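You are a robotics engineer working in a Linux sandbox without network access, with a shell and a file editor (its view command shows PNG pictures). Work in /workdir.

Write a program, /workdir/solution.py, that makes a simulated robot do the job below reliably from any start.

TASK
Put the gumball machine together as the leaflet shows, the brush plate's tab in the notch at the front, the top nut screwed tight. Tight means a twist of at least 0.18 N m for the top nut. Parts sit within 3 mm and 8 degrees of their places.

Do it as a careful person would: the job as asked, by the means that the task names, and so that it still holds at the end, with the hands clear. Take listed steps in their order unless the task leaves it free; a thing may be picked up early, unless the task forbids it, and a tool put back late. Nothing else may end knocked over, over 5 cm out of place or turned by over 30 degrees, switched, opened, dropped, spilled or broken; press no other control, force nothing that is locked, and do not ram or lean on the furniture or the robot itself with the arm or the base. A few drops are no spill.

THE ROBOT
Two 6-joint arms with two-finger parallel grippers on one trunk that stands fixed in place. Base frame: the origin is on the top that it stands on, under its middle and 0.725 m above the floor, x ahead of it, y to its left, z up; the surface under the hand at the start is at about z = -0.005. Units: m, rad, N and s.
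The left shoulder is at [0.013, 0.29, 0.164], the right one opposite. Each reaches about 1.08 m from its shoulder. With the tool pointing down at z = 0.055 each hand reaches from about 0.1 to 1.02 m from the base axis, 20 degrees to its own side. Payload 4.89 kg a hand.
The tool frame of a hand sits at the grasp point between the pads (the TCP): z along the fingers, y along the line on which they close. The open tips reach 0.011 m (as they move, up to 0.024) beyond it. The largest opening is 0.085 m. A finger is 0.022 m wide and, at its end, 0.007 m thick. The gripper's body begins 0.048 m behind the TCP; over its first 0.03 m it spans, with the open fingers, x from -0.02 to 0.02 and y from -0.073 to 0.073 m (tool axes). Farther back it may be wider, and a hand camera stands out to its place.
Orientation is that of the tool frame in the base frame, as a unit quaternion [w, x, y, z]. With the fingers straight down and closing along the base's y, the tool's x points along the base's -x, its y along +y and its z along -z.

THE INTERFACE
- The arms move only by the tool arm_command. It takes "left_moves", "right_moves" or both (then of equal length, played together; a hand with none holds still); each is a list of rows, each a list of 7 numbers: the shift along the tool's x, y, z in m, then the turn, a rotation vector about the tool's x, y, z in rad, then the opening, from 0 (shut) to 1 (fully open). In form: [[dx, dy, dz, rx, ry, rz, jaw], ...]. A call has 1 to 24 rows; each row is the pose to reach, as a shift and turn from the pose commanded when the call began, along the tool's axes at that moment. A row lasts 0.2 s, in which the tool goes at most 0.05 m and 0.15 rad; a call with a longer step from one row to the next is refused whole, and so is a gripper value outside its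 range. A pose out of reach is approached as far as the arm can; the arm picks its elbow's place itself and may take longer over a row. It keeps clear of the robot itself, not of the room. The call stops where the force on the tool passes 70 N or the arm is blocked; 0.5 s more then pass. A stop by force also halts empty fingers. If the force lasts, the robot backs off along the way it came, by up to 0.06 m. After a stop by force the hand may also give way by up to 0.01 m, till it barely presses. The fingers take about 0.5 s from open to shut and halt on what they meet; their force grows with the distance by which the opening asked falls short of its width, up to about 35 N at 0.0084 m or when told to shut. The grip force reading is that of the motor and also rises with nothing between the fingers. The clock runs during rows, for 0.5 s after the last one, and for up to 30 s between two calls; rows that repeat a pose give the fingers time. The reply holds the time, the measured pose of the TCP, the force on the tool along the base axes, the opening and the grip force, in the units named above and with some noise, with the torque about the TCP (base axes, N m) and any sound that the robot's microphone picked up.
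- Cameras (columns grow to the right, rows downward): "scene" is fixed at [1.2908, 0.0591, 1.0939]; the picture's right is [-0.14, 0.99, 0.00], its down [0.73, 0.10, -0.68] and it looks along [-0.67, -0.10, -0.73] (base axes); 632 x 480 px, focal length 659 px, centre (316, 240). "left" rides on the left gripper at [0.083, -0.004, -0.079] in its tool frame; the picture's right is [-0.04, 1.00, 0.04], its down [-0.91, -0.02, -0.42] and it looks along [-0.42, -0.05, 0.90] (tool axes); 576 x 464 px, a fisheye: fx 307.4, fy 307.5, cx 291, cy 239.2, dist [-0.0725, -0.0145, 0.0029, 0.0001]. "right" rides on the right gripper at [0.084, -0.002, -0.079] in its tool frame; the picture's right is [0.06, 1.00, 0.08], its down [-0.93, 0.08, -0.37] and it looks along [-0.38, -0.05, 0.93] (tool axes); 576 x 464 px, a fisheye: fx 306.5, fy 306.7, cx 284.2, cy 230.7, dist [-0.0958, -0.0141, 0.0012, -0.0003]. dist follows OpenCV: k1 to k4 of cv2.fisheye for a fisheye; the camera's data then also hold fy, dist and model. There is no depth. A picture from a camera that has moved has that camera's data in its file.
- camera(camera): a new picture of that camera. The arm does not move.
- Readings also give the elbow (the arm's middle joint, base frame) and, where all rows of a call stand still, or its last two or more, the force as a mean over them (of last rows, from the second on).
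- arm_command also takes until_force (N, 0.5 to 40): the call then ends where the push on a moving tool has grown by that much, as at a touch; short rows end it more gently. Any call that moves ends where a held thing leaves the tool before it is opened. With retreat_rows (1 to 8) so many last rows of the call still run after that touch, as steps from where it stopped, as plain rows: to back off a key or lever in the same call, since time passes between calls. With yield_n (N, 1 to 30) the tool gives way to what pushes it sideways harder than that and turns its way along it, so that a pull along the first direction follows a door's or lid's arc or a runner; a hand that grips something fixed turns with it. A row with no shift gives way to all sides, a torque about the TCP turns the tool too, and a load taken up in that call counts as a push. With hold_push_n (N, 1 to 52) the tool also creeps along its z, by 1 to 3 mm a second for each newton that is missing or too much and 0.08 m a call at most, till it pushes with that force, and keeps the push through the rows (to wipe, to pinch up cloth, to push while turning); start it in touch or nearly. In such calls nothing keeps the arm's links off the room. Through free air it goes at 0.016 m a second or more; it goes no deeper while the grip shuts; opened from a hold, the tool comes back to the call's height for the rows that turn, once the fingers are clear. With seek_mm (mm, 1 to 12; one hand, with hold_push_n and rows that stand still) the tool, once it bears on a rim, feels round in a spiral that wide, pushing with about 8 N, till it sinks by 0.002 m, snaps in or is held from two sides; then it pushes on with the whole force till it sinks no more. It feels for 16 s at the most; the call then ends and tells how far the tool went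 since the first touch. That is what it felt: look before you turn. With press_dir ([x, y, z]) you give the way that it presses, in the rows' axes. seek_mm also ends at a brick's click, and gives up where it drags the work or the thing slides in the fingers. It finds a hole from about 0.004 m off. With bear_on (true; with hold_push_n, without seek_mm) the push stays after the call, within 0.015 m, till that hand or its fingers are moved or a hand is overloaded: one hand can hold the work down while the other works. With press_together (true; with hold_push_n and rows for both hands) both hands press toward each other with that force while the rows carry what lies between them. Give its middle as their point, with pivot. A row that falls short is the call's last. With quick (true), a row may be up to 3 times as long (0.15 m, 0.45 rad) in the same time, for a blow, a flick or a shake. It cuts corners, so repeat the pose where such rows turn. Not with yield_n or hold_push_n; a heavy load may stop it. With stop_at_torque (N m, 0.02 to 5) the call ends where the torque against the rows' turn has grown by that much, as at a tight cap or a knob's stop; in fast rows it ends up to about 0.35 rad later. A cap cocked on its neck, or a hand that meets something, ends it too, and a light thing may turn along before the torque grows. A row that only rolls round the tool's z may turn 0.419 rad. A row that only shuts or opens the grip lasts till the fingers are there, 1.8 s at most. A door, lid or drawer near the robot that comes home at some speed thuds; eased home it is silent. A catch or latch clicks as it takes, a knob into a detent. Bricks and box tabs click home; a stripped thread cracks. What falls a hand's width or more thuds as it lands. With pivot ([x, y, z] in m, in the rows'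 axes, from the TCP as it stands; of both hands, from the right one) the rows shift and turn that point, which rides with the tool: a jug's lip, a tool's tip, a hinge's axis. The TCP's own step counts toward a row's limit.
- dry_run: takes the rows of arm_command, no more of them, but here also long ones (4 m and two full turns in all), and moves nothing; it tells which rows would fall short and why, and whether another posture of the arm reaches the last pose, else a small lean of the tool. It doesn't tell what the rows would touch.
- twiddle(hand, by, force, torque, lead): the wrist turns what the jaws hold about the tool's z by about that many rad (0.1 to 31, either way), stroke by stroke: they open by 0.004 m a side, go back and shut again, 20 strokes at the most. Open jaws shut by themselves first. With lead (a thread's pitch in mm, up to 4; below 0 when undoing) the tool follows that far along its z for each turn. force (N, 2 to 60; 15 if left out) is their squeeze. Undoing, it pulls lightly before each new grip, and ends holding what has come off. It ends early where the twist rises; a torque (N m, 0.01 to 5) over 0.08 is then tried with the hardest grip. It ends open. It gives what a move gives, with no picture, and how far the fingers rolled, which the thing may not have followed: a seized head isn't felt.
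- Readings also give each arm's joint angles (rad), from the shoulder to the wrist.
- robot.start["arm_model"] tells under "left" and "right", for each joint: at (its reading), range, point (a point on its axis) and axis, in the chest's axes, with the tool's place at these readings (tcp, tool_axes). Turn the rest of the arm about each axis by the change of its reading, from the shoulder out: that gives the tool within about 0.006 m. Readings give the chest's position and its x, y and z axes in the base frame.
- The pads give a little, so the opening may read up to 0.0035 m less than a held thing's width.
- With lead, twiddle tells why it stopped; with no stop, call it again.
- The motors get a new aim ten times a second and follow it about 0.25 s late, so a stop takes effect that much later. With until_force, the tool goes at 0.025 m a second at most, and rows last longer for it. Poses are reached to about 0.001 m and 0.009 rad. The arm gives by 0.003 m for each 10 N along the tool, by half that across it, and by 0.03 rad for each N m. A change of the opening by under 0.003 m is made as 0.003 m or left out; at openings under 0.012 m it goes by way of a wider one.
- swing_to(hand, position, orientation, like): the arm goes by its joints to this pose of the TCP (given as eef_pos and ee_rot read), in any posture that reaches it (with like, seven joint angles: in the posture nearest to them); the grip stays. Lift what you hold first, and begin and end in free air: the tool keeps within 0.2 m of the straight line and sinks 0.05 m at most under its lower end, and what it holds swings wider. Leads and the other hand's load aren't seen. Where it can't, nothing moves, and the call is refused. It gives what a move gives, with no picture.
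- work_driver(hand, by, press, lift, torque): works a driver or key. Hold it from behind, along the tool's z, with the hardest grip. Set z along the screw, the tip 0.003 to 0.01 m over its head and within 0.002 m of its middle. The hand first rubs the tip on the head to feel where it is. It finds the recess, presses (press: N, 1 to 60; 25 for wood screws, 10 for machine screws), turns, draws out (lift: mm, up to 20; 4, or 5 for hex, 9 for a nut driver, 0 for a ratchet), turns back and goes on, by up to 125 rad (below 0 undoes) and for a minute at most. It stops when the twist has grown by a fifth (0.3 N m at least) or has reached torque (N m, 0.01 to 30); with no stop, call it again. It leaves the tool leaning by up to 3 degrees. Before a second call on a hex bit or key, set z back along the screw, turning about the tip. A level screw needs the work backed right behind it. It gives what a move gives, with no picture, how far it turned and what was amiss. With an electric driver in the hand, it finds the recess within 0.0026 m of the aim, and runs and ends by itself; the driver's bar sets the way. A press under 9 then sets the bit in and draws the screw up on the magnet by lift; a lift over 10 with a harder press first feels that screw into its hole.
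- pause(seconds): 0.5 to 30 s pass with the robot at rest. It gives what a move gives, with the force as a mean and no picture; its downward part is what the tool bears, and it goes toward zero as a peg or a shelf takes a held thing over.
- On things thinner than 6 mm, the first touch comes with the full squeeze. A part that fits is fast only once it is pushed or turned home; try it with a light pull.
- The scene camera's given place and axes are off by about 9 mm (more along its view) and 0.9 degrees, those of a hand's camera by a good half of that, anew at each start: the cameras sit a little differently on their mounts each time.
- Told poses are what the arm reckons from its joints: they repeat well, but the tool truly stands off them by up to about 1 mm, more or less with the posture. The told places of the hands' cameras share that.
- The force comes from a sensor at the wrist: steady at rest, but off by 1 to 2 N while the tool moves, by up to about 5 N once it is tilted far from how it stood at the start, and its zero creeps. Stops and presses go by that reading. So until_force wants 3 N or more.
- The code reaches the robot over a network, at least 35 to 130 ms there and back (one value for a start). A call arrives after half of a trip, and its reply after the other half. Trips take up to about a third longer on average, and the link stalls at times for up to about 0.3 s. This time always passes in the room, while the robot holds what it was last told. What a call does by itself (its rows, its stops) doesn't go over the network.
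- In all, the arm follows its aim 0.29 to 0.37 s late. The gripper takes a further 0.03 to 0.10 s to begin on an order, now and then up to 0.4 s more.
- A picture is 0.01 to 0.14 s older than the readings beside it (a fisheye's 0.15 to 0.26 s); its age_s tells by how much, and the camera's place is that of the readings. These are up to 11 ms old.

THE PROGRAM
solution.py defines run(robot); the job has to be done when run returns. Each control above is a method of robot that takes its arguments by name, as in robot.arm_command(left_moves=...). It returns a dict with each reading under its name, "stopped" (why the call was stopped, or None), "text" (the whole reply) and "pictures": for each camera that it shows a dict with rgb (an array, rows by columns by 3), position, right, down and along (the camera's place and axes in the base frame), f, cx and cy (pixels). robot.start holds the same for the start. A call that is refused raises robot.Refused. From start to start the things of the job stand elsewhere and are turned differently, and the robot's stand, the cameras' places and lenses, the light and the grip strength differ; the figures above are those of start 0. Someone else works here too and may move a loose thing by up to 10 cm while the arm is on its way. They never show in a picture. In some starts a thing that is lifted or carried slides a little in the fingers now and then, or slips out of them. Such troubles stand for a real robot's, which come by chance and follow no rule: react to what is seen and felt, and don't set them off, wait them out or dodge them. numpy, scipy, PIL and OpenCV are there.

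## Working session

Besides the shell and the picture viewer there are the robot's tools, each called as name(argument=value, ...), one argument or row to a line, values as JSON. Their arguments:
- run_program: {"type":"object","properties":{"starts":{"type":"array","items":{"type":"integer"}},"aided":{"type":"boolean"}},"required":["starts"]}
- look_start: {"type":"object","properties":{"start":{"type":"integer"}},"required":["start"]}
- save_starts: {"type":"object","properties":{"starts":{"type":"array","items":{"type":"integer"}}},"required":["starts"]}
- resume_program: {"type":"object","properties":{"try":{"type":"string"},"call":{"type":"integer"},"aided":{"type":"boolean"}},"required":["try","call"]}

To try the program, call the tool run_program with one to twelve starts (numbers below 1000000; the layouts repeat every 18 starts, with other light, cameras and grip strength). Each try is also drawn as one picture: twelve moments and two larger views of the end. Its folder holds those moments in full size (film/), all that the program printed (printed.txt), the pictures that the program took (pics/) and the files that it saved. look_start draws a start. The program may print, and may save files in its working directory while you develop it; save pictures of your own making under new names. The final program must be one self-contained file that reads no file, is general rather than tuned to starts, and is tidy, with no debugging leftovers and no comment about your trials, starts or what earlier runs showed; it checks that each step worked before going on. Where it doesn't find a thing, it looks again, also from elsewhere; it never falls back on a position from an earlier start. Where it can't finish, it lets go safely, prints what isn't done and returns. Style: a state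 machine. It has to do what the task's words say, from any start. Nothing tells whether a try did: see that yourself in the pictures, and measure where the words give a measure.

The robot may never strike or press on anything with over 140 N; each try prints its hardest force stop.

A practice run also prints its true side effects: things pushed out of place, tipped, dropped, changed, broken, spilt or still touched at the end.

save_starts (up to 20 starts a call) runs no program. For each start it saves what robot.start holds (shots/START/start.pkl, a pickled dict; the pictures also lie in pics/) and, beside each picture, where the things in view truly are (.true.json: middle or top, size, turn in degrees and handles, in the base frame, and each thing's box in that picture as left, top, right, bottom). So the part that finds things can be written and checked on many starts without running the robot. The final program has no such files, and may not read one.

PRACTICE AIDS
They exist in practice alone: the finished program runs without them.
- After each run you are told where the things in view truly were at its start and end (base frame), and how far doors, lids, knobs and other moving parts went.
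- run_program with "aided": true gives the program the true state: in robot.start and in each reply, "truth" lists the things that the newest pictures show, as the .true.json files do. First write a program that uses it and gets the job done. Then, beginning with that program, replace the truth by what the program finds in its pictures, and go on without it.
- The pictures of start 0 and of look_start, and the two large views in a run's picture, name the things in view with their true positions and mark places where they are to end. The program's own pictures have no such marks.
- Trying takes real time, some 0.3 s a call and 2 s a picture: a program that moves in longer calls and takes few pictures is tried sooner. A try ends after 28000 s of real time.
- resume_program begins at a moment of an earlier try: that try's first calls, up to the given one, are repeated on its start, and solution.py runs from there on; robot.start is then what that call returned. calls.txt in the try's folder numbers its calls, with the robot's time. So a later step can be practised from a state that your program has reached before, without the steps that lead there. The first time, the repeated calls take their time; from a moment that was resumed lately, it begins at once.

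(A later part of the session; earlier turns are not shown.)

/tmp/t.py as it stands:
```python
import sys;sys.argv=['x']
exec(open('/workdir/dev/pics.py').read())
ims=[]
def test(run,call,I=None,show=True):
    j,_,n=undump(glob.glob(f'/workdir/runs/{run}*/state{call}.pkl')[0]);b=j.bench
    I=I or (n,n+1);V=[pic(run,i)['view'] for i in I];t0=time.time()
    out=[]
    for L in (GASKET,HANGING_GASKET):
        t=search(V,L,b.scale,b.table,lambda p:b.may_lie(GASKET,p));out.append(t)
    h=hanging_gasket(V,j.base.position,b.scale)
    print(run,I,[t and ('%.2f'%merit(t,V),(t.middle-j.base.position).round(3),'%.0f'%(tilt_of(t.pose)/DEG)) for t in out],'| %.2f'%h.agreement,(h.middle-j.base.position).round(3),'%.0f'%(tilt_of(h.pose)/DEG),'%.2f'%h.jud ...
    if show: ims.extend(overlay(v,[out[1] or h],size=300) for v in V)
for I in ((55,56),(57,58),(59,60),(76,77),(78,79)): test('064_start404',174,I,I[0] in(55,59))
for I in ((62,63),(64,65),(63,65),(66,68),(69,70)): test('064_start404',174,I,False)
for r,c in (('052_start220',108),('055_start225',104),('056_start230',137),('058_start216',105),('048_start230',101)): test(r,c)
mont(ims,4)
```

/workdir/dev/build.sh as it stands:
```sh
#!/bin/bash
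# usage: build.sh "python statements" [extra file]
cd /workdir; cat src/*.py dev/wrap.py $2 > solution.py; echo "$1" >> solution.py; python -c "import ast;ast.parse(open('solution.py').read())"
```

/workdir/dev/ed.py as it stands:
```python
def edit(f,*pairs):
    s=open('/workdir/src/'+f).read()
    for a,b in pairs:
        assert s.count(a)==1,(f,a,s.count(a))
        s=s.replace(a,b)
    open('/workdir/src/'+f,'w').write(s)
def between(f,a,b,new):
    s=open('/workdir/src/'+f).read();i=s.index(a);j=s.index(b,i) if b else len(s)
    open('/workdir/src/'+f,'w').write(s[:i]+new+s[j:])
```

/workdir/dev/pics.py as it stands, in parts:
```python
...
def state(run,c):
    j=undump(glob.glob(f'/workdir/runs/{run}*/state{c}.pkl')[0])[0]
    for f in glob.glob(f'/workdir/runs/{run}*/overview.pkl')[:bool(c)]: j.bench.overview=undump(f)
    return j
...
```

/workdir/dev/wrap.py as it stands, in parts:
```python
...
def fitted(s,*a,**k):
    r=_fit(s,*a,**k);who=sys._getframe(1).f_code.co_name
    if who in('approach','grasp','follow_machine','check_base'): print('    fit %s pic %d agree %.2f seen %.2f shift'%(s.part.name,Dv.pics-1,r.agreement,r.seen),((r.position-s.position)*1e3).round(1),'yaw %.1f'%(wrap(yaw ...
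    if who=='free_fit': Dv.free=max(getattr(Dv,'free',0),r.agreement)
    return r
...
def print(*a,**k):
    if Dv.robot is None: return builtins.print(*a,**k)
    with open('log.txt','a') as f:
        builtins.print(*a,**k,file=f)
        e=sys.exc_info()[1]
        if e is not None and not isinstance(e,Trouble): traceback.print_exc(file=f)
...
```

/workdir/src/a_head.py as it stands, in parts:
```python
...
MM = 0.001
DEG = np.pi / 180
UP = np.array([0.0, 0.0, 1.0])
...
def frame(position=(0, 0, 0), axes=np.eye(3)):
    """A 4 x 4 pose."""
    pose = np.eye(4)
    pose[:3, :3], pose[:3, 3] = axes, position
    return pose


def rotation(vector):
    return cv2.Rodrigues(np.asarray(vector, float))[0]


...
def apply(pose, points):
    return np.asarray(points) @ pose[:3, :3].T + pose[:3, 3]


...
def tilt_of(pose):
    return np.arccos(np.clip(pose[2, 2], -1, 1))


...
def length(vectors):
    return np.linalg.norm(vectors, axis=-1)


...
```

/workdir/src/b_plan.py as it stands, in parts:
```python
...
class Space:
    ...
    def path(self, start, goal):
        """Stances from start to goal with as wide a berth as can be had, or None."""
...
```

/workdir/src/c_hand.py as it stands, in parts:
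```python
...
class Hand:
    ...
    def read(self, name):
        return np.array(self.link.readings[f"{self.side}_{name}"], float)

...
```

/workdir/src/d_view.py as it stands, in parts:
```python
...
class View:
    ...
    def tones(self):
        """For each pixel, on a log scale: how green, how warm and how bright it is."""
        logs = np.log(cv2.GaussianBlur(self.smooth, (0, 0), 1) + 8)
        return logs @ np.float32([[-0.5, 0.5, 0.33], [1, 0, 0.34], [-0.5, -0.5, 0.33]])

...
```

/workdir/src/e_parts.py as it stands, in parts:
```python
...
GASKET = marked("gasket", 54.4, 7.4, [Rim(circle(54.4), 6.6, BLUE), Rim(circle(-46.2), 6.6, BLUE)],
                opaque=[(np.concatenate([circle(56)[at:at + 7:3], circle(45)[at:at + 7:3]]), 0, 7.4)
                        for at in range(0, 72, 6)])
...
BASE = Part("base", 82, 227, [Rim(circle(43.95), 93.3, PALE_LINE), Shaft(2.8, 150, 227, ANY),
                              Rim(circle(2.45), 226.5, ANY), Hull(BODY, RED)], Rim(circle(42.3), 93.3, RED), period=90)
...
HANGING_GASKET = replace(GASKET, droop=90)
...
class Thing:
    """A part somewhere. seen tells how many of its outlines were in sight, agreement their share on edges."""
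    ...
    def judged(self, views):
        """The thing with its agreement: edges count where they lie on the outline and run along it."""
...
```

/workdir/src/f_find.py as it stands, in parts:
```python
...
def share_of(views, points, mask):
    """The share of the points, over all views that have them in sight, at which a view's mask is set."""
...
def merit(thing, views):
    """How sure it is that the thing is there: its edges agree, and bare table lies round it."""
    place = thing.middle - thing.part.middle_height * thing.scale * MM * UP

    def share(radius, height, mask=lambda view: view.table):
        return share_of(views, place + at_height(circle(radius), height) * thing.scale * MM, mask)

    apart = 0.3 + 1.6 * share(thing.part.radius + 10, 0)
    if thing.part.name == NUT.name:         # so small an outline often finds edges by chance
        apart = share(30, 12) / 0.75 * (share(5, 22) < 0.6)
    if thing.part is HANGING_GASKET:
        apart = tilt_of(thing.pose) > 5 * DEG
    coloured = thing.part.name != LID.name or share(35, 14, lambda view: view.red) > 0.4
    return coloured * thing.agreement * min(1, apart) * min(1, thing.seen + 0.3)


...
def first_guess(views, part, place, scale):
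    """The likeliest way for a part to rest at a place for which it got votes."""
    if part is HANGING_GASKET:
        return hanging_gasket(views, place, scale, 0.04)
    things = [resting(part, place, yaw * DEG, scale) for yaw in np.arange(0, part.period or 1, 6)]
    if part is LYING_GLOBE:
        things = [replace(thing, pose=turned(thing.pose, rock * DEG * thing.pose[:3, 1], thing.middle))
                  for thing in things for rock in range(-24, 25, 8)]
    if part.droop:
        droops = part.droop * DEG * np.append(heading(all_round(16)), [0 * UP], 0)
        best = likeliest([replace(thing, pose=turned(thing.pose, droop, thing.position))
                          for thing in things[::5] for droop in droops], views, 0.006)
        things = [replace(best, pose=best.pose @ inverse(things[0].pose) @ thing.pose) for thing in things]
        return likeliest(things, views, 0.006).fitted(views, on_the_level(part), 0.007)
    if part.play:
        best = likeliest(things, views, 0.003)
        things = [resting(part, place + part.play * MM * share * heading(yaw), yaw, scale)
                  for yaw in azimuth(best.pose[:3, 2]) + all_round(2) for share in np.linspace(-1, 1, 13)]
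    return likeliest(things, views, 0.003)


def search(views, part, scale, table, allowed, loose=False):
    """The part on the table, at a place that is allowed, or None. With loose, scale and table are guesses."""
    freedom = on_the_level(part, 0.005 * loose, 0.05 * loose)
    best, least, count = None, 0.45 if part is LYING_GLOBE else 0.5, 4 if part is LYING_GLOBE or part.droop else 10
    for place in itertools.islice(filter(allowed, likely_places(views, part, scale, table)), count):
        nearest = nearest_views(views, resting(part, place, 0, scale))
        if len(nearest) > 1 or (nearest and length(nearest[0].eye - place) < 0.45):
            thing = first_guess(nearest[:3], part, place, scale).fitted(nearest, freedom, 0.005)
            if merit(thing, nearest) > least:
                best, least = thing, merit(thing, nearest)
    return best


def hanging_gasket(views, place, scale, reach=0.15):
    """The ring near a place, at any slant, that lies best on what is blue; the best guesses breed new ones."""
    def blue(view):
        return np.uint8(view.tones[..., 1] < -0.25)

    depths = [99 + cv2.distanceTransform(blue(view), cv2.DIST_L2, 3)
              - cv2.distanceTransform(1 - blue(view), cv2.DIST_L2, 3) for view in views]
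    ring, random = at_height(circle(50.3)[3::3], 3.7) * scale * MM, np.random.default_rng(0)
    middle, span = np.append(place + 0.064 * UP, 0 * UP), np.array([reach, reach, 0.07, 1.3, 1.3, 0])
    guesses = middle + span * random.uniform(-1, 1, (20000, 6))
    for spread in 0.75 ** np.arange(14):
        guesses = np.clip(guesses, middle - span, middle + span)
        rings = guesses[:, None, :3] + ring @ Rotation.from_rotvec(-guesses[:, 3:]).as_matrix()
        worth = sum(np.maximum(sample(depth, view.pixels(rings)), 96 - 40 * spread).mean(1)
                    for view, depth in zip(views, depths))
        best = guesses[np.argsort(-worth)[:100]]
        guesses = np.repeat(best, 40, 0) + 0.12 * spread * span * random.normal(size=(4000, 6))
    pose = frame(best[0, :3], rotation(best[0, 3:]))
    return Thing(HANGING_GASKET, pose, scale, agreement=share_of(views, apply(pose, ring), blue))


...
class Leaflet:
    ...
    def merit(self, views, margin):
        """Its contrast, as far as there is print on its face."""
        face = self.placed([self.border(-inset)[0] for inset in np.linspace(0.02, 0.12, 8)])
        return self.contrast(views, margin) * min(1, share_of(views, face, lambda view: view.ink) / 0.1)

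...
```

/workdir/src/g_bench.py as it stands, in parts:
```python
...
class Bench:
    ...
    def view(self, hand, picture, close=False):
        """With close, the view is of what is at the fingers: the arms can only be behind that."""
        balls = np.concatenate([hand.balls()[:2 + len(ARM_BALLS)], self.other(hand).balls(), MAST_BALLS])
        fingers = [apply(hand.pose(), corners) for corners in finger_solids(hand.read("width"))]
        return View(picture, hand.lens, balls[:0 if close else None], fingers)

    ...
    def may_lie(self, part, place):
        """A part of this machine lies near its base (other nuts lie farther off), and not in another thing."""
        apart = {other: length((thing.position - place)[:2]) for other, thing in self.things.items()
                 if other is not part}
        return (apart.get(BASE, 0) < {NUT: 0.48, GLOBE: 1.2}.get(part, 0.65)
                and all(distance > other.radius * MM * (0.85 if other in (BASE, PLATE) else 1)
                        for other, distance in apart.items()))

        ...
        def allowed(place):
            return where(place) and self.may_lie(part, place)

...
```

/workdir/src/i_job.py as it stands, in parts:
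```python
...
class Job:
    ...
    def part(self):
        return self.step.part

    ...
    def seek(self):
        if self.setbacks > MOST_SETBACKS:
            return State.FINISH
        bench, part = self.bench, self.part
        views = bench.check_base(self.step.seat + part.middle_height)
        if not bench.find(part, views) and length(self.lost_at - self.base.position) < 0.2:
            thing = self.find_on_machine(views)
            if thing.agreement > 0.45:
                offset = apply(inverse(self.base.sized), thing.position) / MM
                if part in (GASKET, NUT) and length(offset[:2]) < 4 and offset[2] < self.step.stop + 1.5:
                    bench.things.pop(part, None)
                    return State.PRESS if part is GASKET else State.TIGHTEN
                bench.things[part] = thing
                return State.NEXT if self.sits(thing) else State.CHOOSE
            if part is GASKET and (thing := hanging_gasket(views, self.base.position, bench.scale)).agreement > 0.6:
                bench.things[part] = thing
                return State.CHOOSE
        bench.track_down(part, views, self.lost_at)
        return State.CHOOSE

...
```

View /tmp/v.png

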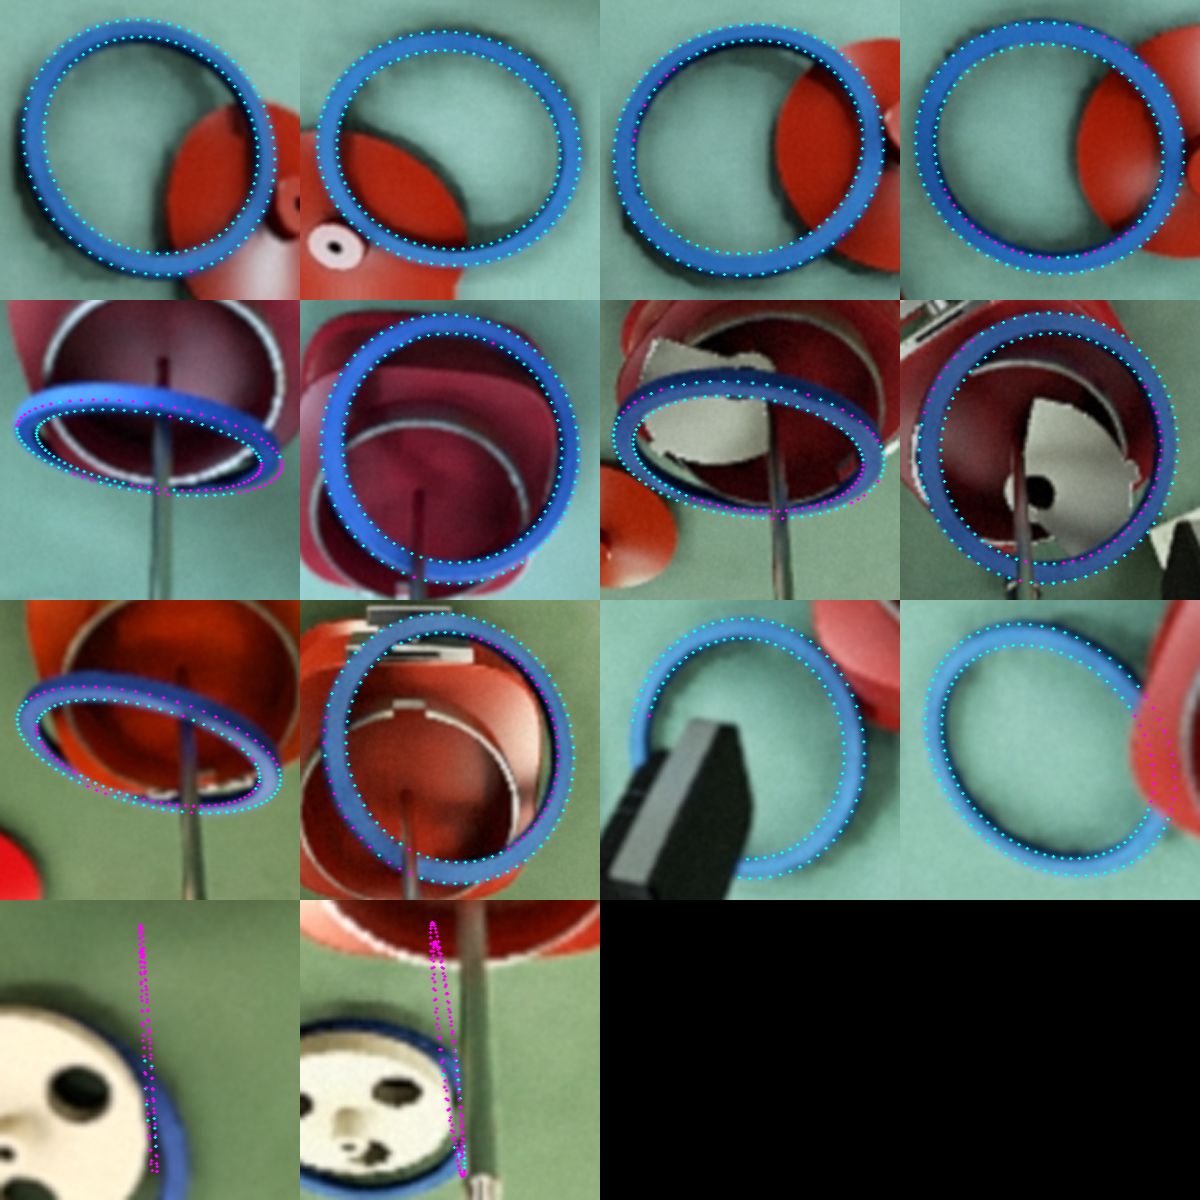

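```bash
cd /workdir && cat > /tmp/e.py <<'E'
exec(open('/workdir/dev/ed.py').read())
edit('f_find.py',
("scale, reach=0.15):","scale):"),
("The ring near a place, at any slant, that lies best on what is blue; the best guesses breed new ones.",
 "The ring above the table near a place that lies best on what is blue; the best guesses breed new ones."),
("place + 0.064 * UP, 0 * UP), np.array([reach, reach, 0.07","place + 0.07 * UP, 0 * UP), np.array([0.12, 0.12, 0.065"),
("scale, 0.04)","scale)"),
("""    if thing.part is HANGING_GASKET:
        apart = tilt_of(thing.pose) > 5 * DEG
""",""),
("if merit(thing, nearest) > least:","if allowed(thing.middle) and merit(thing, nearest) > least:"))
edit('g_bench.py',("""(other nuts lie farther off), and not in another thing.""","""(other nuts lie farther off); only a ring lies round a part."""),
("""                 if other is not part}
        return (apart""","""                 if other is not part and (part is not GASKET or other is BASE)}
        return (apart"""))
E
python /tmp/e.py; cat >> /tmp/t.py <<'E'
print('flat')
for d in sorted(glob.glob('/workdir/runs/0[456]*_*')):
    if not os.path.exists(d+'/log.txt') or '404' in d: continue
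    L=open(d+'/log.txt').read()
    for m in re.finditer(r"find gasket pic (\d+) \('.*\n\[call (\d+) .* CHOOSE",L):
        try: test(os.path.basename(d),int(m[2]),(int(m[1])-1,int(m[1])),False)
        except Exception as e: print(d,e)
E
python /tmp/t.py | cut -c1-200
```

```text
064_start404 (55, 56) [None, ('1.00', array([0.03 , 0.166, 0.011]), '10')] | 0.46 [0.042 0.123 0.061] 105 0.15 0.8s
064_start404 (57, 58) [('0.62', array([0.03 , 0.166, 0.004]), '0'), ('0.86', array([0.03 , 0.165, 0.011]), '10')] | 0.42 [0.027 0.123 0.017] 66 0.04 0.8s
064_start404 (59, 60) [None, ('0.91', array([0.03 , 0.165, 0.013]), '9')] | 0.54 [0.017 0.109 0.004] 100 0.06 0.8s
064_start404 (76, 77) [('0.58', array([0.03 , 0.166, 0.004]), '0'), ('0.88', array([0.03 , 0.165, 0.012]), '10')] | 0.46 [0.019 0.123 0.027] 72 0.07 0.8s
064_start404 (78, 79) [None, ('0.93', array([0.03 , 0.165, 0.013]), '9')] | 0.54 [0.017 0.109 0.004] 100 0.09 0.8s
064_start404 (62, 63) [None, None] | 0.00 [-0.025 -0.04   0.007] 57 0.00 1.3s
064_start404 (64, 65) [None, None] | 0.00 [0.011 0.121 0.006] 76 0.00 0.6s
064_start404 (63, 65) [None, None] | 0.00 [-0.025 -0.04   0.007] 57 0.00 1.3s
064_start404 (66, 68) [None, None] | 0.00 [ 0.025 -0.075  0.021] 79 0.00 0.9s
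064_start404 (69, 70) [None, None] | 0.00 [-0.102 -0.016  0.066] 61 0.00 0.4s
052_start220 (31, 32) [None, None] | 0.96 [-0.012  0.035  0.09 ] 33 0.53 2.0s
055_start225 (31, 32) [None, None] | 0.96 [ 0.014 -0.011  0.11 ] 28 0.71 1.5s
056_start230 (39, 40) [None, None] | 0.81 [0.037 0.003 0.093] 34 0.62 1.2s
058_start216 (31, 32) [None, ('0.90', array([ 0.099, -0.081,  0.011]), '8')] | 0.90 [ 0.099 -0.082  0.011] 9 0.87 0.8s
048_start230 (27, 28) [None, None] | 0.14 [ 0.097 -0.123  0.018] 87 0.07 0.9s
flat
/workdir/runs/041_start88 list index out of range
045_start185 (65, 66) [('0.97', array([0.084, 0.097, 0.004]), '0'), ('0.53', array([0.084, 0.097, 0.009]), '7')] | 1.00 [0.083 0.097 0.009] 3 0.30 0.8s
048_start230 (31, 32) [('0.71', array([ 0.096, -0.191,  0.004]), '0'), ('0.60', array([ 0.096, -0.191,  0.009]), '5')] | 0.42 [ 0.105 -0.122  0.004] 103 0.11 0.8s
052_start220 (36, 37) [('0.95', array([-0.275,  0.092,  0.004]), '0'), None] | 0.69 [0.044 0.12  0.132] 27 0.01 0.8s
055_start225 (36, 37) [('0.90', array([0.08 , 0.229, 0.004]), '0'), None] | 0.23 [0.082 0.12  0.008] 75 0.01 0.8s
056_start230 (45, 46) [('0.91', array([0.171, 0.165, 0.004]), '0'), ('0.55', array([0.171, 0.165, 0.009]), '4')] | 0.31 [0.121 0.101 0.012] 75 0.03 0.8s
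058_start216 (36, 37) [('1.00', array([0.213, 0.115, 0.004]), '0'), ('0.66', array([0.213, 0.114, 0.009]), '2')] | 0.21 [0.122 0.118 0.008] 80 0.00 0.8s
063_start313 (65, 66) [('0.64', array([0.12 , 0.327, 0.004]), '0'), None] | 0.00 [ 0.025 -0.075  0.021] 79 0.00 0.8s
064_start405 (54, 55) [('0.69', array([ 0.295, -0.261,  0.004]), '0'), None] | 0.00 [ 0.025 -0.075  0.021] 79 0.04 0.8s
```

```bash
cd /workdir && cat > /tmp/e.py <<'E'
exec(open('/workdir/dev/ed.py').read())
edit('f_find.py',
("""    def blue(view):
        return np.uint8(view.tones[..., 1] < -0.25)

    depths = [99 + cv2.distanceTransform(blue(view), cv2.DIST_L2, 3)
              - cv2.distanceTransform(1 - blue(view), cv2.DIST_L2, 3) for view in views]
""","""    depths = [99 + cv2.distanceTransform(blue, cv2.DIST_L2, 3) - cv2.distanceTransform(1 - blue, cv2.DIST_L2, 3)
              for blue in (np.uint8(view.tones[..., 1] < -0.25) for view in views)]
"""),
("""    pose = frame(best[0, :3], rotation(best[0, 3:]))
    return Thing(HANGING_GASKET, pose, scale, agreement=share_of(views, apply(pose, ring), blue))
""","""    return Thing(HANGING_GASKET, frame(best[0, :3], rotation(best[0, 3:])), scale).judged(views)
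"""))
edit('i_job.py',("bench.scale)).agreement > 0.6:","bench.scale)).agreement > 0.3:"))
E
python /tmp/e.py; cat > /tmp/t.py <<'E'
import sys;sys.argv=['x']
exec(open('/workdir/dev/pics.py').read())
from collections import defaultdict
R=defaultdict(lambda:np.zeros(5))
for d in sorted(glob.glob('/workdir/runs/06[34]_*')):
    run=os.path.basename(d);L=open(d+'/log.txt').read()
    for m in re.finditer(r"\[call (\d+) .*\] (\d) (CARRY|SET_DOWN)\n +route (.*)",L):
        if m[4]=='planner': R[m[2],m[3]][3]+=1;continue
        j=state(run,int(m[1]));r=np.array(eval(m[4]))[:,:3];R[m[2],m[3]][4]+=1
        P=np.concatenate([np.linspace(a,b,int(length(a-b)/.005)+1) for a,b in zip(r,r[1:])])
        over=np.zeros(len(P),bool)
        for part,t in j.bench.things.items():
            if part is not BASE: over|=length((P-t.position)[:,:2])<(part.radius+j.part.radius)*MM*j.bench.scale
        R[m[2],m[3]][:3]+=np.array([len(P),over.sum(),(P[:,2]>j.bench.table+.1).sum()])*.005
for k in sorted(R): print(k,'length, over parts, high, planner, n',R[k].round(2))
E
python /tmp/t.py;  grep -h "slipped out\|has slid" runs/0[3456]*/log.txt runs/046*/printed.txt runs/062*/printed.txt | sort | uniq -c | sort -k2,2 -k1,1nr
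```

```text
('0', 'CARRY') length, over parts, high, planner, n [ 6.51  0.38  4.64  2.   14.  ]
('0', 'SET_DOWN') length, over parts, high, planner, n [1.03 0.06 0.77 2.   2.  ]
('1', 'CARRY') length, over parts, high, planner, n [ 5.9   0.04  4.66  3.   13.  ]
('1', 'SET_DOWN') length, over parts, high, planner, n [0.56 0.   0.   0.   4.  ]
('2', 'CARRY') length, over parts, high, planner, n [ 7.99  0.    5.18  0.   17.  ]
('2', 'SET_DOWN') length, over parts, high, planner, n [0. 0. 0. 2. 0.]
('3', 'CARRY') length, over parts, high, planner, n [10.28  2.49  5.85  0.   17.  ]
('4', 'CARRY') length, over parts, high, planner, n [ 8.6   0.89  5.4   0.   15.  ]
('4', 'SET_DOWN') length, over parts, high, planner, n [0. 0. 0. 2. 0.]
('5', 'CARRY') length, over parts, high, planner, n [ 5.88  0.    4.54  1.   13.  ]
('6', 'CARRY') length, over parts, high, planner, n [ 7.32  0.    6.33  0.   16.  ]
('6', 'SET_DOWN') length, over parts, high, planner, n [0.68 0.   0.   2.   7.  ]
      5 AIM: the gasket slipped out of the fingers
      9 CARRY: the candy wheel slipped out of the fingers
      5 CARRY: the top nut slipped out of the fingers
      4 CARRY: the rod sleeve slipped out of the fingers
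      3 CARRY: the brush plate slipped out of the fingers
      3 CARRY: the lid slipped out of the fingers
      2 CARRY: the gasket slipped out of the fingers
      1 CARRY: the globe slipped out of the fingers
      7 GRASP: the candy wheel slipped out of the fingers
      5 GRASP: the brush plate slipped out of the fingers
      3 GRASP: the lid slipped out of the fingers
      3 GRASP: the top nut has slid in the fingers
      1 GRASP: the candy wheel has slid in the fingers
      1 RECOVER: the candy wheel slipped out of the fingers
      2 SET_DOWN: the globe slipped out of the fingers
      1 SET_DOWN: the candy wheel slipped out of the fingers
      1 SET_DOWN: the top nut slipped out of the fingers
      2 STAND_UP: the top nut slipped out of the fingers
```

```bash
cd /workdir && sed -i "s/if who in('approach','grasp','follow_machine','check_base')/if who in('approach','grasp','follow_machine','check_base','aim')/" dev/wrap.py && dev/build.sh "Job.attempts=0;Dv.resume=('064_start404',174);Dv.stop=(4,'CHOOSE')"
```

```text
(no output)
```

resume_program(
  try="064_start404",
  call=174,
  aided=true,
)

```text
start 404: the program ran to its end; ended at 704 s after 157 calls; force stops 0; side effects: none; picture: runs/065_start404/film.png
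truly, at the start (base frame, m): candy wheel middle [0.16, 0.651, 0.004], turned -121.0 degrees; brush plate middle [0.198, 0.315, -0.001], turned -176.0 degrees; rod sleeve middle [0.257, 0.852, 0.031], turned -130.0 degrees; gasket middle [0.159, 0.846, -0.006], turned -106.0 degrees; globe middle [0.158, 0.148, 0.049], turned -172.0 degrees; gumball machine lid middle [0.34, 0.686, 0.006], turned 154.0 degrees; top nut middle [0.342, 0.241, 0.002], turned 68.0 degrees; leaflet middle [0.568, 0.791, 0.122], turned -104.0 degrees; thumb nut middle [0.404, -0.049, 0.004], turned 157.0 degrees; thumb nut middle [0.415, -0.099, 0.004], turned -180.0 degrees; thumb nut middle [0.406, -0.164, 0.004], turned 179.0 degrees; scrap tray middle [0.241, -0.058, 0.004], turned -83.0 degrees; leaflet middle [0.593, -0.246, 0.122], turned -91.0 degrees
truly, at the end (base frame, m): candy wheel middle [0.264, 0.474, 0.077], turned -111.0 degrees; brush plate middle [0.25, 0.48, 0.083], turned -112.0 degrees; rod sleeve middle [0.264, 0.474, 0.133], turned -160.0 degrees; gasket middle [0.264, 0.475, 0.067], turned 41.0 degrees; globe middle [0.158, 0.148, 0.049], turned -172.0 degrees; gumball machine lid middle [0.341, 0.688, 0.006], turned 153.0 degrees; top nut middle [0.342, 0.241, 0.002], turned 68.0 degrees; gumball machine base middle [0.258, 0.476, 0.107], turned -112.0 degrees
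```

```bash
cd /workdir && cut -c1-170 runs/065_start404/log.txt | grep -v "^    feel" | head -70; grep -c feel runs/065_start404/log.txt
```

```text
[call 174 t 357 real 0] 3 SEEK
    fit base pic 56 agree 0.72 seen 1.86 shift [-0.5  0.4  0. ] yaw 0.1 true-est [-0. -0. -1.] tall +1 yaw 0
    find gasket pic 56 ('1.00', 0.0, array([0.2949, 0.6388, 0.0023]), array([-0.1122, -0.1414,  0.9836]), 'true-est [0. 0. 1.] tall +20')
    find gasket pic 56 ('1.00', 0.0, array([0.2949, 0.6388, 0.0023]), array([-0.1122, -0.1414,  0.9836]), 'true-est [0. 0. 1.] tall +20')
    find gasket pic 58 ('0.97', 0.0, array([0.2945, 0.6384, 0.0044]), array([-0.1153, -0.1157,  0.9866]), 'true-est [ 0.  1. -1.] tall +20')
[call 182 t 370 real 14] 3 CHOOSE
    grip left (56, 2) -1 yaws 7 360 room 35 
[call 182 t 370 real 14] 3 PINCH
    ! 189 stopped in row 3 (left hand): the held thing left the tool; the commanded pose is now the measured one
PINCH: the gasket slipped out of the fingers
[call 189 t 395 real 39] 3 RECOVER
[call 195 t 406 real 48] 3 SEEK
    fit base pic 60 agree 0.79 seen 1.88 shift [-0.2  0.3  0. ] yaw 0.1 true-est [ 0. -0. -1.] tall +1 yaw 0
    find gasket pic 60 ('1.00', 0.0, array([0.3082, 0.6427, 0.0112]), array([-0.18  , -0.2583,  0.9491]), 'true-est [-0. -1. -0.] tall +38')
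    find gasket pic 60 ('1.00', 0.0, array([0.3082, 0.6427, 0.0112]), array([-0.18  , -0.2583,  0.9491]), 'true-est [-0. -1. -0.] tall +38')
    find gasket pic 62 ('0.92', 0.0, array([0.3083, 0.6421, 0.012 ]), array([-0.1849, -0.2218,  0.9574]), 'true-est [-0. -0. -1.] tall +38')
[call 205 t 432 real 72] 3 CHOOSE
    grip left (-25, -5) 1 yaws -150 0 room 0 
[call 205 t 432 real 72] 3 PINCH
[call 212 t 454 real 97] 3 TOPPLE
    route planner
[call 219 t 474 real 120] 3 SEEK
    fit base pic 64 agree 0.80 seen 1.81 shift [ 0.6 -0.8  0. ] yaw -0.2 true-est [-0.  0. -1.] tall +1 yaw 0
    find gasket pic 64 ('1.00', 0.0, array([ 0.4784,  0.3592, -0.0049]), array([0., 0., 1.]), 'true-est [ 1.  1. -1.] tall +0')
    find gasket pic 64 ('1.00', 0.0, array([ 0.4784,  0.3592, -0.0049]), array([0., 0., 1.]), 'true-est [ 1.  1. -1.] tall +0')
    find gasket pic 66 ('0.99', 0.0, array([ 0.4782,  0.3595, -0.0049]), array([0., 0., 1.]), 'true-est [ 1.  1. -1.] tall +0')
[call 227 t 489 real 136] 3 CHOOSE
    grip left (56, 2) 1 yaws 315 420 room 46 
[call 227 t 489 real 136] 3 SIGHT
    fit base pic 69 agree 0.76 seen 2.00 shift [0.1 1.  0.1] yaw 0.2 true-est [-1. -1. -1.] tall +1 yaw 0
[call 234 t 504 real 150] 3 APPROACH
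    fit gasket pic 70 agree 1.00 seen 0.83 shift [1.4 0.1 0. ] yaw 0.0 true-est [-1.  0. -1.] tall +0
    fit gasket pic 71 agree 0.99 seen 0.74 shift [-0.1  0.2  0. ] yaw 0.0 true-est [-0.  0. -1.] tall +0
[call 239 t 513 real 160] 3 GRASP
    fit gasket pic 72 agree 0.95 seen 0.62 shift [0.4 0.3 0. ] yaw 0.0 true-est [-1.  0. -1.] tall +0
    hold pic 73 agree 0.87 free 0.92 slide [-0.1 -0.2 -0.2] turn [-0.  0.  0.] true-est [-1.  0. -1.] tall +0
[call 247 t 522 real 171] 3 CARRY
    route [[0.48, 0.36, 0.03, -0.79], [0.42, 0.39, 0.03, -0.79], [0.42, 0.39, 0.25, -0.79], [0.26, 0.47, 0.25, 1.05]]
    ! 248 heard: thud
    ! 248 stopped in row 13 (left hand): the held thing left the tool; the commanded pose is now the measured one
CARRY: the gasket slipped out of the fingers
[call 248 t 526 real 176] 3 RECOVER
[call 252 t 531 real 180] 3 SEEK
    fit base pic 75 agree 0.72 seen 1.86 shift [-0.2 -0.3  0. ] yaw -0.2 
    find gasket pic 75 ('0.99', 0.0, array([ 0.3858,  0.378 , -0.0049]), array([0., 0., 1.]), '')
    find gasket pic 75 ('0.99', 0.0, array([ 0.3858,  0.378 , -0.0049]), array([0., 0., 1.]), '')
    find gasket pic 77 ('0.98', 0.0, array([ 0.3852,  0.3782, -0.0049]), array([0., 0., 1.]), '')
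[call 261 t 550 real 200] 3 CHOOSE
    grip right (56, 2) -1 yaws 345 675 room 44 
[call 261 t 550 real 200] 3 SIGHT
    fit base pic 80 agree 0.81 seen 1.93 shift [-0.8 -0.1 -0.1] yaw 0.1 
[call 269 t 567 real 216] 3 APPROACH
    fit gasket pic 81 agree 1.00 seen 0.59 shift [0.1 0.1 0. ] yaw 0.0 
    fit gasket pic 82 agree 0.99 seen 0.73 shift [0.4 0.  0. ] yaw 0.0 
[call 273 t 572 real 222] 3 GRASP
    fit gasket pic 83 agree 0.93 seen 0.64 shift [ 0.1 -0.6  0. ] yaw 0.0 true-est [ 0.  0. -1.] tall +0
    hold pic 84 agree 0.87 free 0.88 slide [-0.  -0.2 -0. ] turn [ 0. -0. -0.] true-est [ 0.  0. -1.] tall +0
[call 281 t 581 real 234] 3 CARRY
    route [[0.39, 0.38, 0.03, -0.26], [0.39, 0.38, 0.03, -0.79], [0.39, 0.38, 0.25, -0.79], [0.26, 0.47, 0.25, -0.79]]
[call 283 t 590 real 245] 3 AIM
    hold pic 85 agree 0.86 free 0.90 slide [-0.3  0.6 -0.5] turn [-0. -0.  0.] true-est [ 0.  1. -0.] tall +0
    fit base pic 85 agree 0.80 seen 0.39 shift [ 0.3 -0.2  0. ] yaw 0.2 true-est [ 0.  0. -1.] tall +1 yaw 0
    hold pic 86 agree 0.86 free 0.88 slide [-0.3 -0.4 -0.4] turn [ 0.  0. -0.] true-est [ 0.  1. -1.] tall +1
[call 286 t 592 real 249] 3 LOWER
    hold pic 87 agree 0.71 free 0.75 slide [-0.   0.1 -0. ] turn [-0.  0.  0.] true-est [ 0.  1. -1.] tall +0
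[call 291 t 603 real 266] 3 RELEASE
[call 294 t 608 real 272] 3 PRESS
[call 325 t 698 real 386] 3 INSPECT
    fit base pic 90 agree 0.74 seen 2.34 shift [ 0.6 -0.5 -0.2] yaw 0.0 true-est [-0.  0. -1.] tall +1 yaw 0
    sits True gasket pic 90 agree 0.96 seen 3.0 off [-0.6  0.2 -0.1] tilt 2.3 yaw 0.0 true-est [-0.  2. -1.] tall -1
11
```

```bash
cd /workdir && dev/build.sh ""
```

```text
(no output)
```

run_program(
  starts=[500,501,502,503,504,505,506,507,508,509,510,511],
  aided=true,
)

```text
start 500: the program ran to its end; ended at 845 s after 350 calls; force stops 0; side effects: none; picture: runs/066_start500/film.png
truly, at the start (base frame, m): candy wheel middle [0.132, -0.277, 0.008], turned 150.0 degrees; brush plate middle [0.231, -0.104, 0.002], turned 4.0 degrees; rod sleeve middle [0.258, -0.392, 0.037], turned 134.0 degrees; gasket middle [0.413, -0.405, -0.003], turned 110.0 degrees; globe middle [0.175, 0.106, 0.056], turned 54.0 degrees; gumball machine lid middle [0.565, -0.251, 0.01], turned -44.0 degrees; top nut middle [0.149, -0.125, 0.006], turned 37.0 degrees; leaflet middle [0.272, -0.649, 0.132], turned 132.0 degrees; gumball machine base middle [0.321, -0.209, 0.118], turned 130.0 degrees
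truly, at the end (base frame, m): candy wheel middle [0.316, -0.214, 0.085], turned 9.0 degrees; brush plate middle [0.33, -0.202, 0.092], turned 129.0 degrees; rod sleeve middle [0.317, -0.214, 0.145], turned -173.0 degrees; gasket middle [0.316, -0.212, 0.074], turned 141.0 degrees; globe middle [0.316, -0.214, 0.142], turned 1.0 degrees; gumball machine lid middle [0.317, -0.213, 0.215], turned -37.0 degrees; top nut middle [0.316, -0.213, 0.245], turned -160.0 degrees

start 501: the program ran to its end; ended at 1039 s after 449 calls; force stops 0; side effects: none; picture: runs/066_start501/film.png
truly, at the start (base frame, m): candy wheel middle [0.435, 0.321, 0.011], turned -13.0 degrees; brush plate middle [0.187, 0.288, 0.005], turned -14.0 degrees; rod sleeve middle [0.295, 0.557, 0.04], turned 67.0 degrees; gasket middle [0.397, 0.773, 0.0], turned -30.0 degrees; globe middle [0.282, 0.103, 0.059], turned -64.0 degrees; gumball machine lid middle [0.451, 0.548, 0.013], turned 163.0 degrees; top nut middle [0.424, 0.236, 0.009], turned 136.0 degrees; thumb nut middle [0.417, -0.15, 0.009], turned -151.0 degrees; scrap tray middle [0.279, -0.144, 0.008], turned -100.0 degrees; thumb nut middle [0.398, -0.195, 0.009], turned -155.0 degrees; thumb nut middle [0.398, -0.267, 0.009], turned 141.0 degrees; gumball machine base middle [0.307, 0.416, 0.121], turned -115.0 degrees
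truly, at the end (base frame, m): candy wheel middle [0.313, 0.413, 0.089], turned 126.0 degrees; brush plate middle [0.298, 0.42, 0.096], turned -117.0 degrees; rod sleeve middle [0.313, 0.413, 0.149], turned 32.0 degrees; gasket middle [0.313, 0.413, 0.078], turned -52.0 degrees; globe middle [0.313, 0.412, 0.146], turned -5.0 degrees; gumball machine lid middle [0.313, 0.412, 0.219], turned 150.0 degrees; top nut middle [0.313, 0.413, 0.249], turned 73.0 degrees; gumball machine base middle [0.307, 0.416, 0.121], turned -115.0 degrees; scrap tray middle [0.279, -0.144, 0.008], turned -100.0 degrees; thumb nut middle [0.417, -0.15, 0.009], turned -151.0 degrees; thumb nut middle [0.398, -0.195, 0.009], turned -155.0 degrees

start 502: the program ran to its end; ended at 826 s after 372 calls; force stops 0; side effects: none; picture: runs/066_start502/film.png
truly, at the start (base frame, m): candy wheel middle [0.376, -0.098, 0.009], turned -7.0 degrees; brush plate middle [0.398, 0.164, 0.004], turned 96.0 degrees; rod sleeve middle [0.367, -0.206, 0.035], turned 161.0 degrees; gasket middle [0.037, -0.227, 0.0], turned -45.0 degrees; globe middle [0.446, 0.365, 0.052], turned 10.0 degrees; gumball machine lid middle [0.136, -0.067, 0.011], turned -130.0 degrees; top nut middle [0.294, 0.284, 0.008], turned -19.0 degrees; scrap tray middle [0.608, 0.502, 0.009], turned 51.0 degrees; thumb nut middle [0.533, 0.607, 0.009], turned -83.0 degrees; thumb nut middle [0.492, 0.564, 0.009], turned -38.0 degrees; thumb nut middle [0.571, 0.662, 0.009], turned -35.0 degrees; clamp plate middle [0.647, 0.735, 0.003], turned 50.0 degrees; leaflet middle [0.483, 0.833, 0.132], turned 50.0 degrees; gumball machine base middle [0.275, 0.063, 0.108], turned 24.0 degrees
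truly, at the end (base frame, m): candy wheel middle [0.273, 0.067, 0.079], turned 24.0 degrees; brush plate middle [0.279, 0.054, 0.085], turned 24.0 degrees; rod sleeve middle [0.273, 0.068, 0.132], turned -159.0 degrees; gasket middle [0.274, 0.068, 0.069], turned -61.0 degrees; globe middle [0.272, 0.067, 0.129], turned 3.0 degrees; gumball machine lid middle [0.273, 0.068, 0.194], turned -115.0 degrees; top nut middle [0.273, 0.068, 0.221], turned -48.0 degrees; gumball machine base middle [0.275, 0.063, 0.108], turned 24.0 degrees

start 503: the program ran to its end; ended at 889 s after 370 calls; force stops 0; side effects: none; picture: runs/066_start503/film.png
truly, at the start (base frame, m): candy wheel middle [0.595, -0.124, 0.01], turned 39.0 degrees; brush plate middle [0.726, -0.482, 0.005], turned 22.0 degrees; rod sleeve middle [0.789, -0.344, 0.037], turned -48.0 degrees; gasket middle [0.581, -0.643, 0.0], turned 141.0 degrees; globe middle [0.738, 0.021, 0.055], turned 100.0 degrees; gumball machine lid middle [0.563, -0.411, 0.012], turned -4.0 degrees; top nut middle [0.47, -0.192, 0.008], turned 87.0 degrees; leaflet middle [0.3, -0.435, 0.121], turned 93.0 degrees; gumball machine base middle [0.616, -0.273, 0.112], turned 140.0 degrees; thumb nut middle [0.509, 0.271, 0.01], turned -10.0 degrees; thumb nut middle [0.507, 0.326, 0.01], turned -59.0 degrees; scrap tray middle [0.698, 0.272, 0.008], turned 81.0 degrees
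truly, at the end (base frame, m): candy wheel middle [0.613, -0.278, 0.082], turned 17.0 degrees; brush plate middle [0.623, -0.266, 0.088], turned 140.0 degrees; rod sleeve middle [0.613, -0.279, 0.138], turned -42.0 degrees; gasket middle [0.613, -0.278, 0.072], turned 177.0 degrees; globe middle [0.612, -0.278, 0.134], turned 78.0 degrees; gumball machine lid middle [0.613, -0.279, 0.202], turned 19.0 degrees; top nut middle [0.612, -0.278, 0.229], turned 105.0 degrees; leaflet middle [0.3, -0.435, 0.121], turned 93.0 degrees; gumball machine base middle [0.616, -0.274, 0.112], turned 140.0 degrees

start 504: the program ran to its end; ended at 1079 s after 502 calls; force stops 0; side effects: none; picture: runs/066_start504/film.png
truly, at the start (base frame, m): candy wheel middle [0.52, -0.192, 0.009], turned 179.0 degrees; brush plate middle [0.373, 0.004, 0.003], turned 74.0 degrees; rod sleeve middle [0.24, -0.238, 0.036], turned -81.0 degrees; gasket middle [0.639, -0.306, -0.001], turned -49.0 degrees; globe middle [0.166, 0.175, 0.053], turned -151.0 degrees; gumball machine lid middle [0.489, -0.347, 0.011], turned -23.0 degrees; top nut middle [0.21, -0.124, 0.007], turned 105.0 degrees; leaflet middle [0.356, -0.508, 0.123], turned 146.0 degrees; gumball machine base middle [0.324, -0.137, 0.111], turned -175.0 degrees
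truly, at the end (base frame, m): candy wheel middle [0.325, -0.143, 0.081], turned -175.0 degrees; brush plate middle [0.323, -0.128, 0.087], turned -174.0 degrees; rod sleeve middle [0.325, -0.143, 0.136], turned -72.0 degrees; gasket middle [0.326, -0.144, 0.071], turned -20.0 degrees; globe middle [0.326, -0.143, 0.133], turned 163.0 degrees; gumball machine lid middle [0.325, -0.144, 0.201], turned 8.0 degrees; top nut middle [0.325, -0.143, 0.228], turned 174.0 degrees

start 505: the program ran to its end; ended at 896 s after 352 calls; force stops 0; side effects: none; picture: runs/066_start505/film.png
truly, at the start (base frame, m): candy wheel middle [0.226, -0.279, 0.009], turned 146.0 degrees; brush plate middle [0.273, -0.051, 0.004], turned 157.0 degrees; rod sleeve middle [0.496, -0.221, 0.037], turned 144.0 degrees; gasket middle [0.762, -0.349, -0.001], turned 98.0 degrees; globe middle [0.175, 0.133, 0.056], turned 65.0 degrees; gumball machine lid middle [0.462, -0.427, 0.011], turned 150.0 degrees; top nut middle [0.147, -0.052, 0.007], turned 162.0 degrees; leaflet middle [0.338, -0.6, 0.118], turned 130.0 degrees; gumball machine base middle [0.345, -0.166, 0.116], turned 121.0 degrees
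truly, at the end (base frame, m): candy wheel middle [0.339, -0.169, 0.085], turned 0.0 degrees; brush plate middle [0.354, -0.161, 0.091], turned 121.0 degrees; rod sleeve middle [0.34, -0.17, 0.143], turned 158.0 degrees; gasket middle [0.34, -0.169, 0.074], turned 114.0 degrees; globe middle [0.34, -0.17, 0.139], turned 21.0 degrees; gumball machine lid middle [0.34, -0.169, 0.21], turned -166.0 degrees; top nut middle [0.339, -0.169, 0.239], turned -104.0 degrees; gumball machine base middle [0.345, -0.166, 0.116], turned 121.0 degrees

start 506: the program ran to its end; ended at 913 s after 408 calls; force stops 0; side effects: none; picture: runs/066_start506/film.png
truly, at the start (base frame, m): candy wheel middle [0.556, -0.26, 0.014], turned 133.0 degrees; brush plate middle [0.311, -0.02, 0.008], turned -138.0 degrees; rod sleeve middle [0.516, -0.037, 0.043], turned -104.0 degrees; gasket middle [0.782, -0.4, 0.003], turned 8.0 degrees; globe middle [0.165, 0.069, 0.062], turned -151.0 degrees; gumball machine lid middle [0.503, -0.401, 0.016], turned 33.0 degrees; top nut middle [0.267, -0.283, 0.012], turned -42.0 degrees; leaflet middle [0.361, -0.572, 0.131], turned 146.0 degrees; gumball machine base middle [0.381, -0.187, 0.124], turned 163.0 degrees
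truly, at the end (base frame, m): candy wheel middle [0.379, -0.194, 0.092], turned 162.0 degrees; brush plate middle [0.385, -0.178, 0.098], turned 162.0 degrees; rod sleeve middle [0.379, -0.194, 0.152], turned -119.0 degrees; gasket middle [0.381, -0.193, 0.081], turned 23.0 degrees; globe middle [0.379, -0.194, 0.148], turned 162.0 degrees; gumball machine lid middle [0.38, -0.193, 0.221], turned 75.0 degrees; top nut middle [0.38, -0.193, 0.251], turned 67.0 degrees; gumball machine base middle [0.382, -0.187, 0.124], turned 163.0 degrees; scrap tray middle [-0.028, 0.179, 0.011], turned 139.0 degrees; thumb nut middle [-0.214, 0.14, 0.013], turned 55.0 degrees; thumb nut middle [-0.166, 0.089, 0.013], turned 58.0 degrees

start 507: the program ran to its end; ended at 989 s after 383 calls; force stops 0; side effects: none; picture: runs/066_start507/film.png
truly, at the start (base frame, m): candy wheel middle [0.448, -0.024, 0.009], turned 105.0 degrees; brush plate middle [0.268, -0.093, 0.004], turned 116.0 degrees; rod sleeve middle [0.361, -0.319, 0.036], turned 82.0 degrees; gasket middle [0.667, -0.366, -0.001], turned -10.0 degrees; globe middle [0.151, 0.087, 0.054], turned 31.0 degrees; gumball machine lid middle [0.563, -0.269, 0.011], turned 130.0 degrees; top nut middle [0.141, -0.203, 0.007], turned -49.0 degrees; leaflet middle [0.329, -0.608, 0.121], turned 141.0 degrees; gumball machine base middle [0.366, -0.188, 0.112], turned 162.0 degrees
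truly, at the end (base frame, m): candy wheel middle [0.364, -0.194, 0.082], turned 43.0 degrees; brush plate middle [0.369, -0.179, 0.088], turned 162.0 degrees; rod sleeve middle [0.364, -0.194, 0.138], turned 111.0 degrees; gasket middle [0.365, -0.193, 0.072], turned 14.0 degrees; globe middle [0.364, -0.194, 0.135], turned -15.0 degrees; gumball machine lid middle [0.365, -0.194, 0.203], turned 143.0 degrees; top nut middle [0.364, -0.194, 0.232], turned -107.0 degrees

start 508: the program ran to its end; ended at 981 s after 323 calls; force stops 0; side effects: none; picture: runs/066_start508/film.png
truly, at the start (base frame, m): candy wheel middle [0.716, -0.394, 0.008], turned -66.0 degrees; brush plate middle [0.785, -0.167, 0.003], turned -48.0 degrees; rod sleeve middle [0.495, -0.259, 0.036], turned -133.0 degrees; gasket middle [0.699, -0.649, -0.002], turned 154.0 degrees; globe middle [0.542, 0.045, 0.054], turned -3.0 degrees; gumball machine lid middle [0.555, -0.48, 0.01], turned -31.0 degrees; top nut middle [0.689, -0.059, 0.006], turned 88.0 degrees; gumball machine base middle [0.63, -0.251, 0.113], turned 41.0 degrees; thumb nut middle [0.503, 0.286, 0.007], turned -40.0 degrees; scrap tray middle [0.707, 0.275, 0.007], turned 116.0 degrees
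truly, at the end (base frame, m): candy wheel middle [0.626, -0.247, 0.083], turned -78.0 degrees; brush plate middle [0.278, 0.022, 0.0], turned 137.0 degrees; rod sleeve middle [0.495, -0.259, 0.036], turned -133.0 degrees; gasket middle [0.699, -0.649, -0.002], turned 154.0 degrees; globe middle [0.542, 0.045, 0.054], turned -3.0 degrees; gumball machine lid middle [0.555, -0.48, 0.01], turned -31.0 degrees; top nut middle [0.689, -0.059, 0.006], turned 88.0 degrees; leaflet middle [0.271, -0.487, 0.124], turned 79.0 degrees

start 509: the program ran to its end; ended at 861 s after 361 calls; force stops 0; side effects: none; picture: runs/066_start509/film.png
truly, at the start (base frame, m): candy wheel middle [0.668, -0.478, 0.012], turned 141.0 degrees; brush plate middle [0.293, -0.071, 0.007], turned 40.0 degrees; rod sleeve middle [0.536, 0.017, 0.038], turned 91.0 degrees; gasket middle [0.685, -0.123, 0.002], turned -39.0 degrees; globe middle [0.151, 0.11, 0.056], turned 91.0 degrees; gumball machine lid middle [0.537, -0.339, 0.014], turned 11.0 degrees; top nut middle [0.251, -0.171, 0.01], turned 138.0 degrees; leaflet middle [0.376, -0.553, 0.137], turned 146.0 degrees; gumball machine base middle [0.393, -0.158, 0.111], turned 164.0 degrees
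truly, at the end (base frame, m): candy wheel middle [0.393, -0.163, 0.082], turned 163.0 degrees; brush plate middle [0.397, -0.148, 0.088], turned 163.0 degrees; rod sleeve middle [0.392, -0.164, 0.136], turned 75.0 degrees; gasket middle [0.393, -0.163, 0.072], turned -38.0 degrees; globe middle [0.393, -0.163, 0.133], turned 47.0 degrees; gumball machine lid middle [0.393, -0.163, 0.198], turned 36.0 degrees; top nut middle [0.392, -0.163, 0.225], turned 18.0 degrees; gumball machine base middle [0.394, -0.158, 0.111], turned 164.0 degrees; thumb nut middle [-0.16, 0.113, 0.012], turned 31.0 degrees; thumb nut middle [-0.117, 0.075, 0.012], turned 68.0 degrees; thumb nut middle [-0.213, 0.161, 0.012], turned 86.0 degrees; leaflet middle [-0.395, 0.054, 0.137], turned 140.0 degrees; scrap tray middle [-0.017, 0.221, 0.011], turned 130.0 degrees

start 510: the program ran to its end; ended at 906 s after 391 calls; force stops 0; side effects: none; picture: runs/066_start510/film.png
truly, at the start (base frame, m): candy wheel middle [0.766, -0.24, 0.008], turned 168.0 degrees; brush plate middle [0.643, 0.028, 0.003], turned -16.0 degrees; rod sleeve middle [0.778, -0.092, 0.034], turned 170.0 degrees; gasket middle [0.573, -0.559, -0.002], turned 88.0 degrees; globe middle [0.666, 0.158, 0.052], turned -12.0 degrees; gumball machine lid middle [0.606, -0.377, 0.01], turned 14.0 degrees; top nut middle [0.443, -0.095, 0.006], turned 174.0 degrees; gumball machine base middle [0.623, -0.177, 0.108], turned 103.0 degrees; leaflet middle [0.291, -0.401, 0.123], turned 91.0 degrees; thumb nut middle [0.512, 0.372, 0.008], turned -56.0 degrees; scrap tray middle [0.664, 0.387, 0.006], turned 75.0 degrees
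truly, at the end (base frame, m): candy wheel middle [0.618, -0.178, 0.078], turned -16.0 degrees; brush plate middle [0.633, -0.174, 0.085], turned 105.0 degrees; rod sleeve middle [0.617, -0.179, 0.133], turned 164.0 degrees; gasket middle [0.618, -0.178, 0.069], turned 112.0 degrees; globe middle [0.617, -0.177, 0.13], turned -37.0 degrees; gumball machine lid middle [0.618, -0.178, 0.196], turned 52.0 degrees; top nut middle [0.617, -0.178, 0.223], turned -143.0 degrees; leaflet middle [0.291, -0.401, 0.123], turned 91.0 degrees

start 511: the program ran to its end; ended at 964 s after 429 calls; force stops 0; side effects: none; picture: runs/066_start511/film.png
truly, at the start (base frame, m): candy wheel middle [0.471, 0.114, 0.008], turned -160.0 degrees; brush plate middle [0.107, 0.06, 0.003], turned -89.0 degrees; rod sleeve middle [0.38, -0.009, 0.034], turned -150.0 degrees; gasket middle [-0.02, -0.168, -0.002], turned -37.0 degrees; globe middle [0.569, 0.221, 0.051], turned -57.0 degrees; gumball machine lid middle [0.207, 0.298, 0.01], turned 108.0 degrees; top nut middle [0.388, 0.221, 0.006], turned -72.0 degrees; scrap tray middle [0.639, 0.536, 0.007], turned 38.0 degrees; thumb nut middle [0.528, 0.587, 0.008], turned -75.0 degrees; thumb nut middle [0.573, 0.626, 0.008], turned -80.0 degrees; thumb nut middle [0.631, 0.674, 0.008], turned -95.0 degrees; clamp plate middle [0.703, 0.758, 0.002], turned 104.0 degrees; leaflet middle [0.547, 0.857, 0.123], turned 45.0 degrees
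truly, at the end (base frame, m): candy wheel middle [0.268, 0.093, 0.078], turned -137.0 degrees; brush plate middle [0.283, 0.095, 0.084], turned 100.0 degrees; rod sleeve middle [0.268, 0.092, 0.132], turned -134.0 degrees; gasket middle [0.269, 0.093, 0.068], turned -45.0 degrees; globe middle [0.268, 0.092, 0.128], turned -56.0 degrees; gumball machine lid middle [0.269, 0.092, 0.194], turned 93.0 degrees; top nut middle [0.268, 0.093, 0.221], turned 174.0 degrees
```

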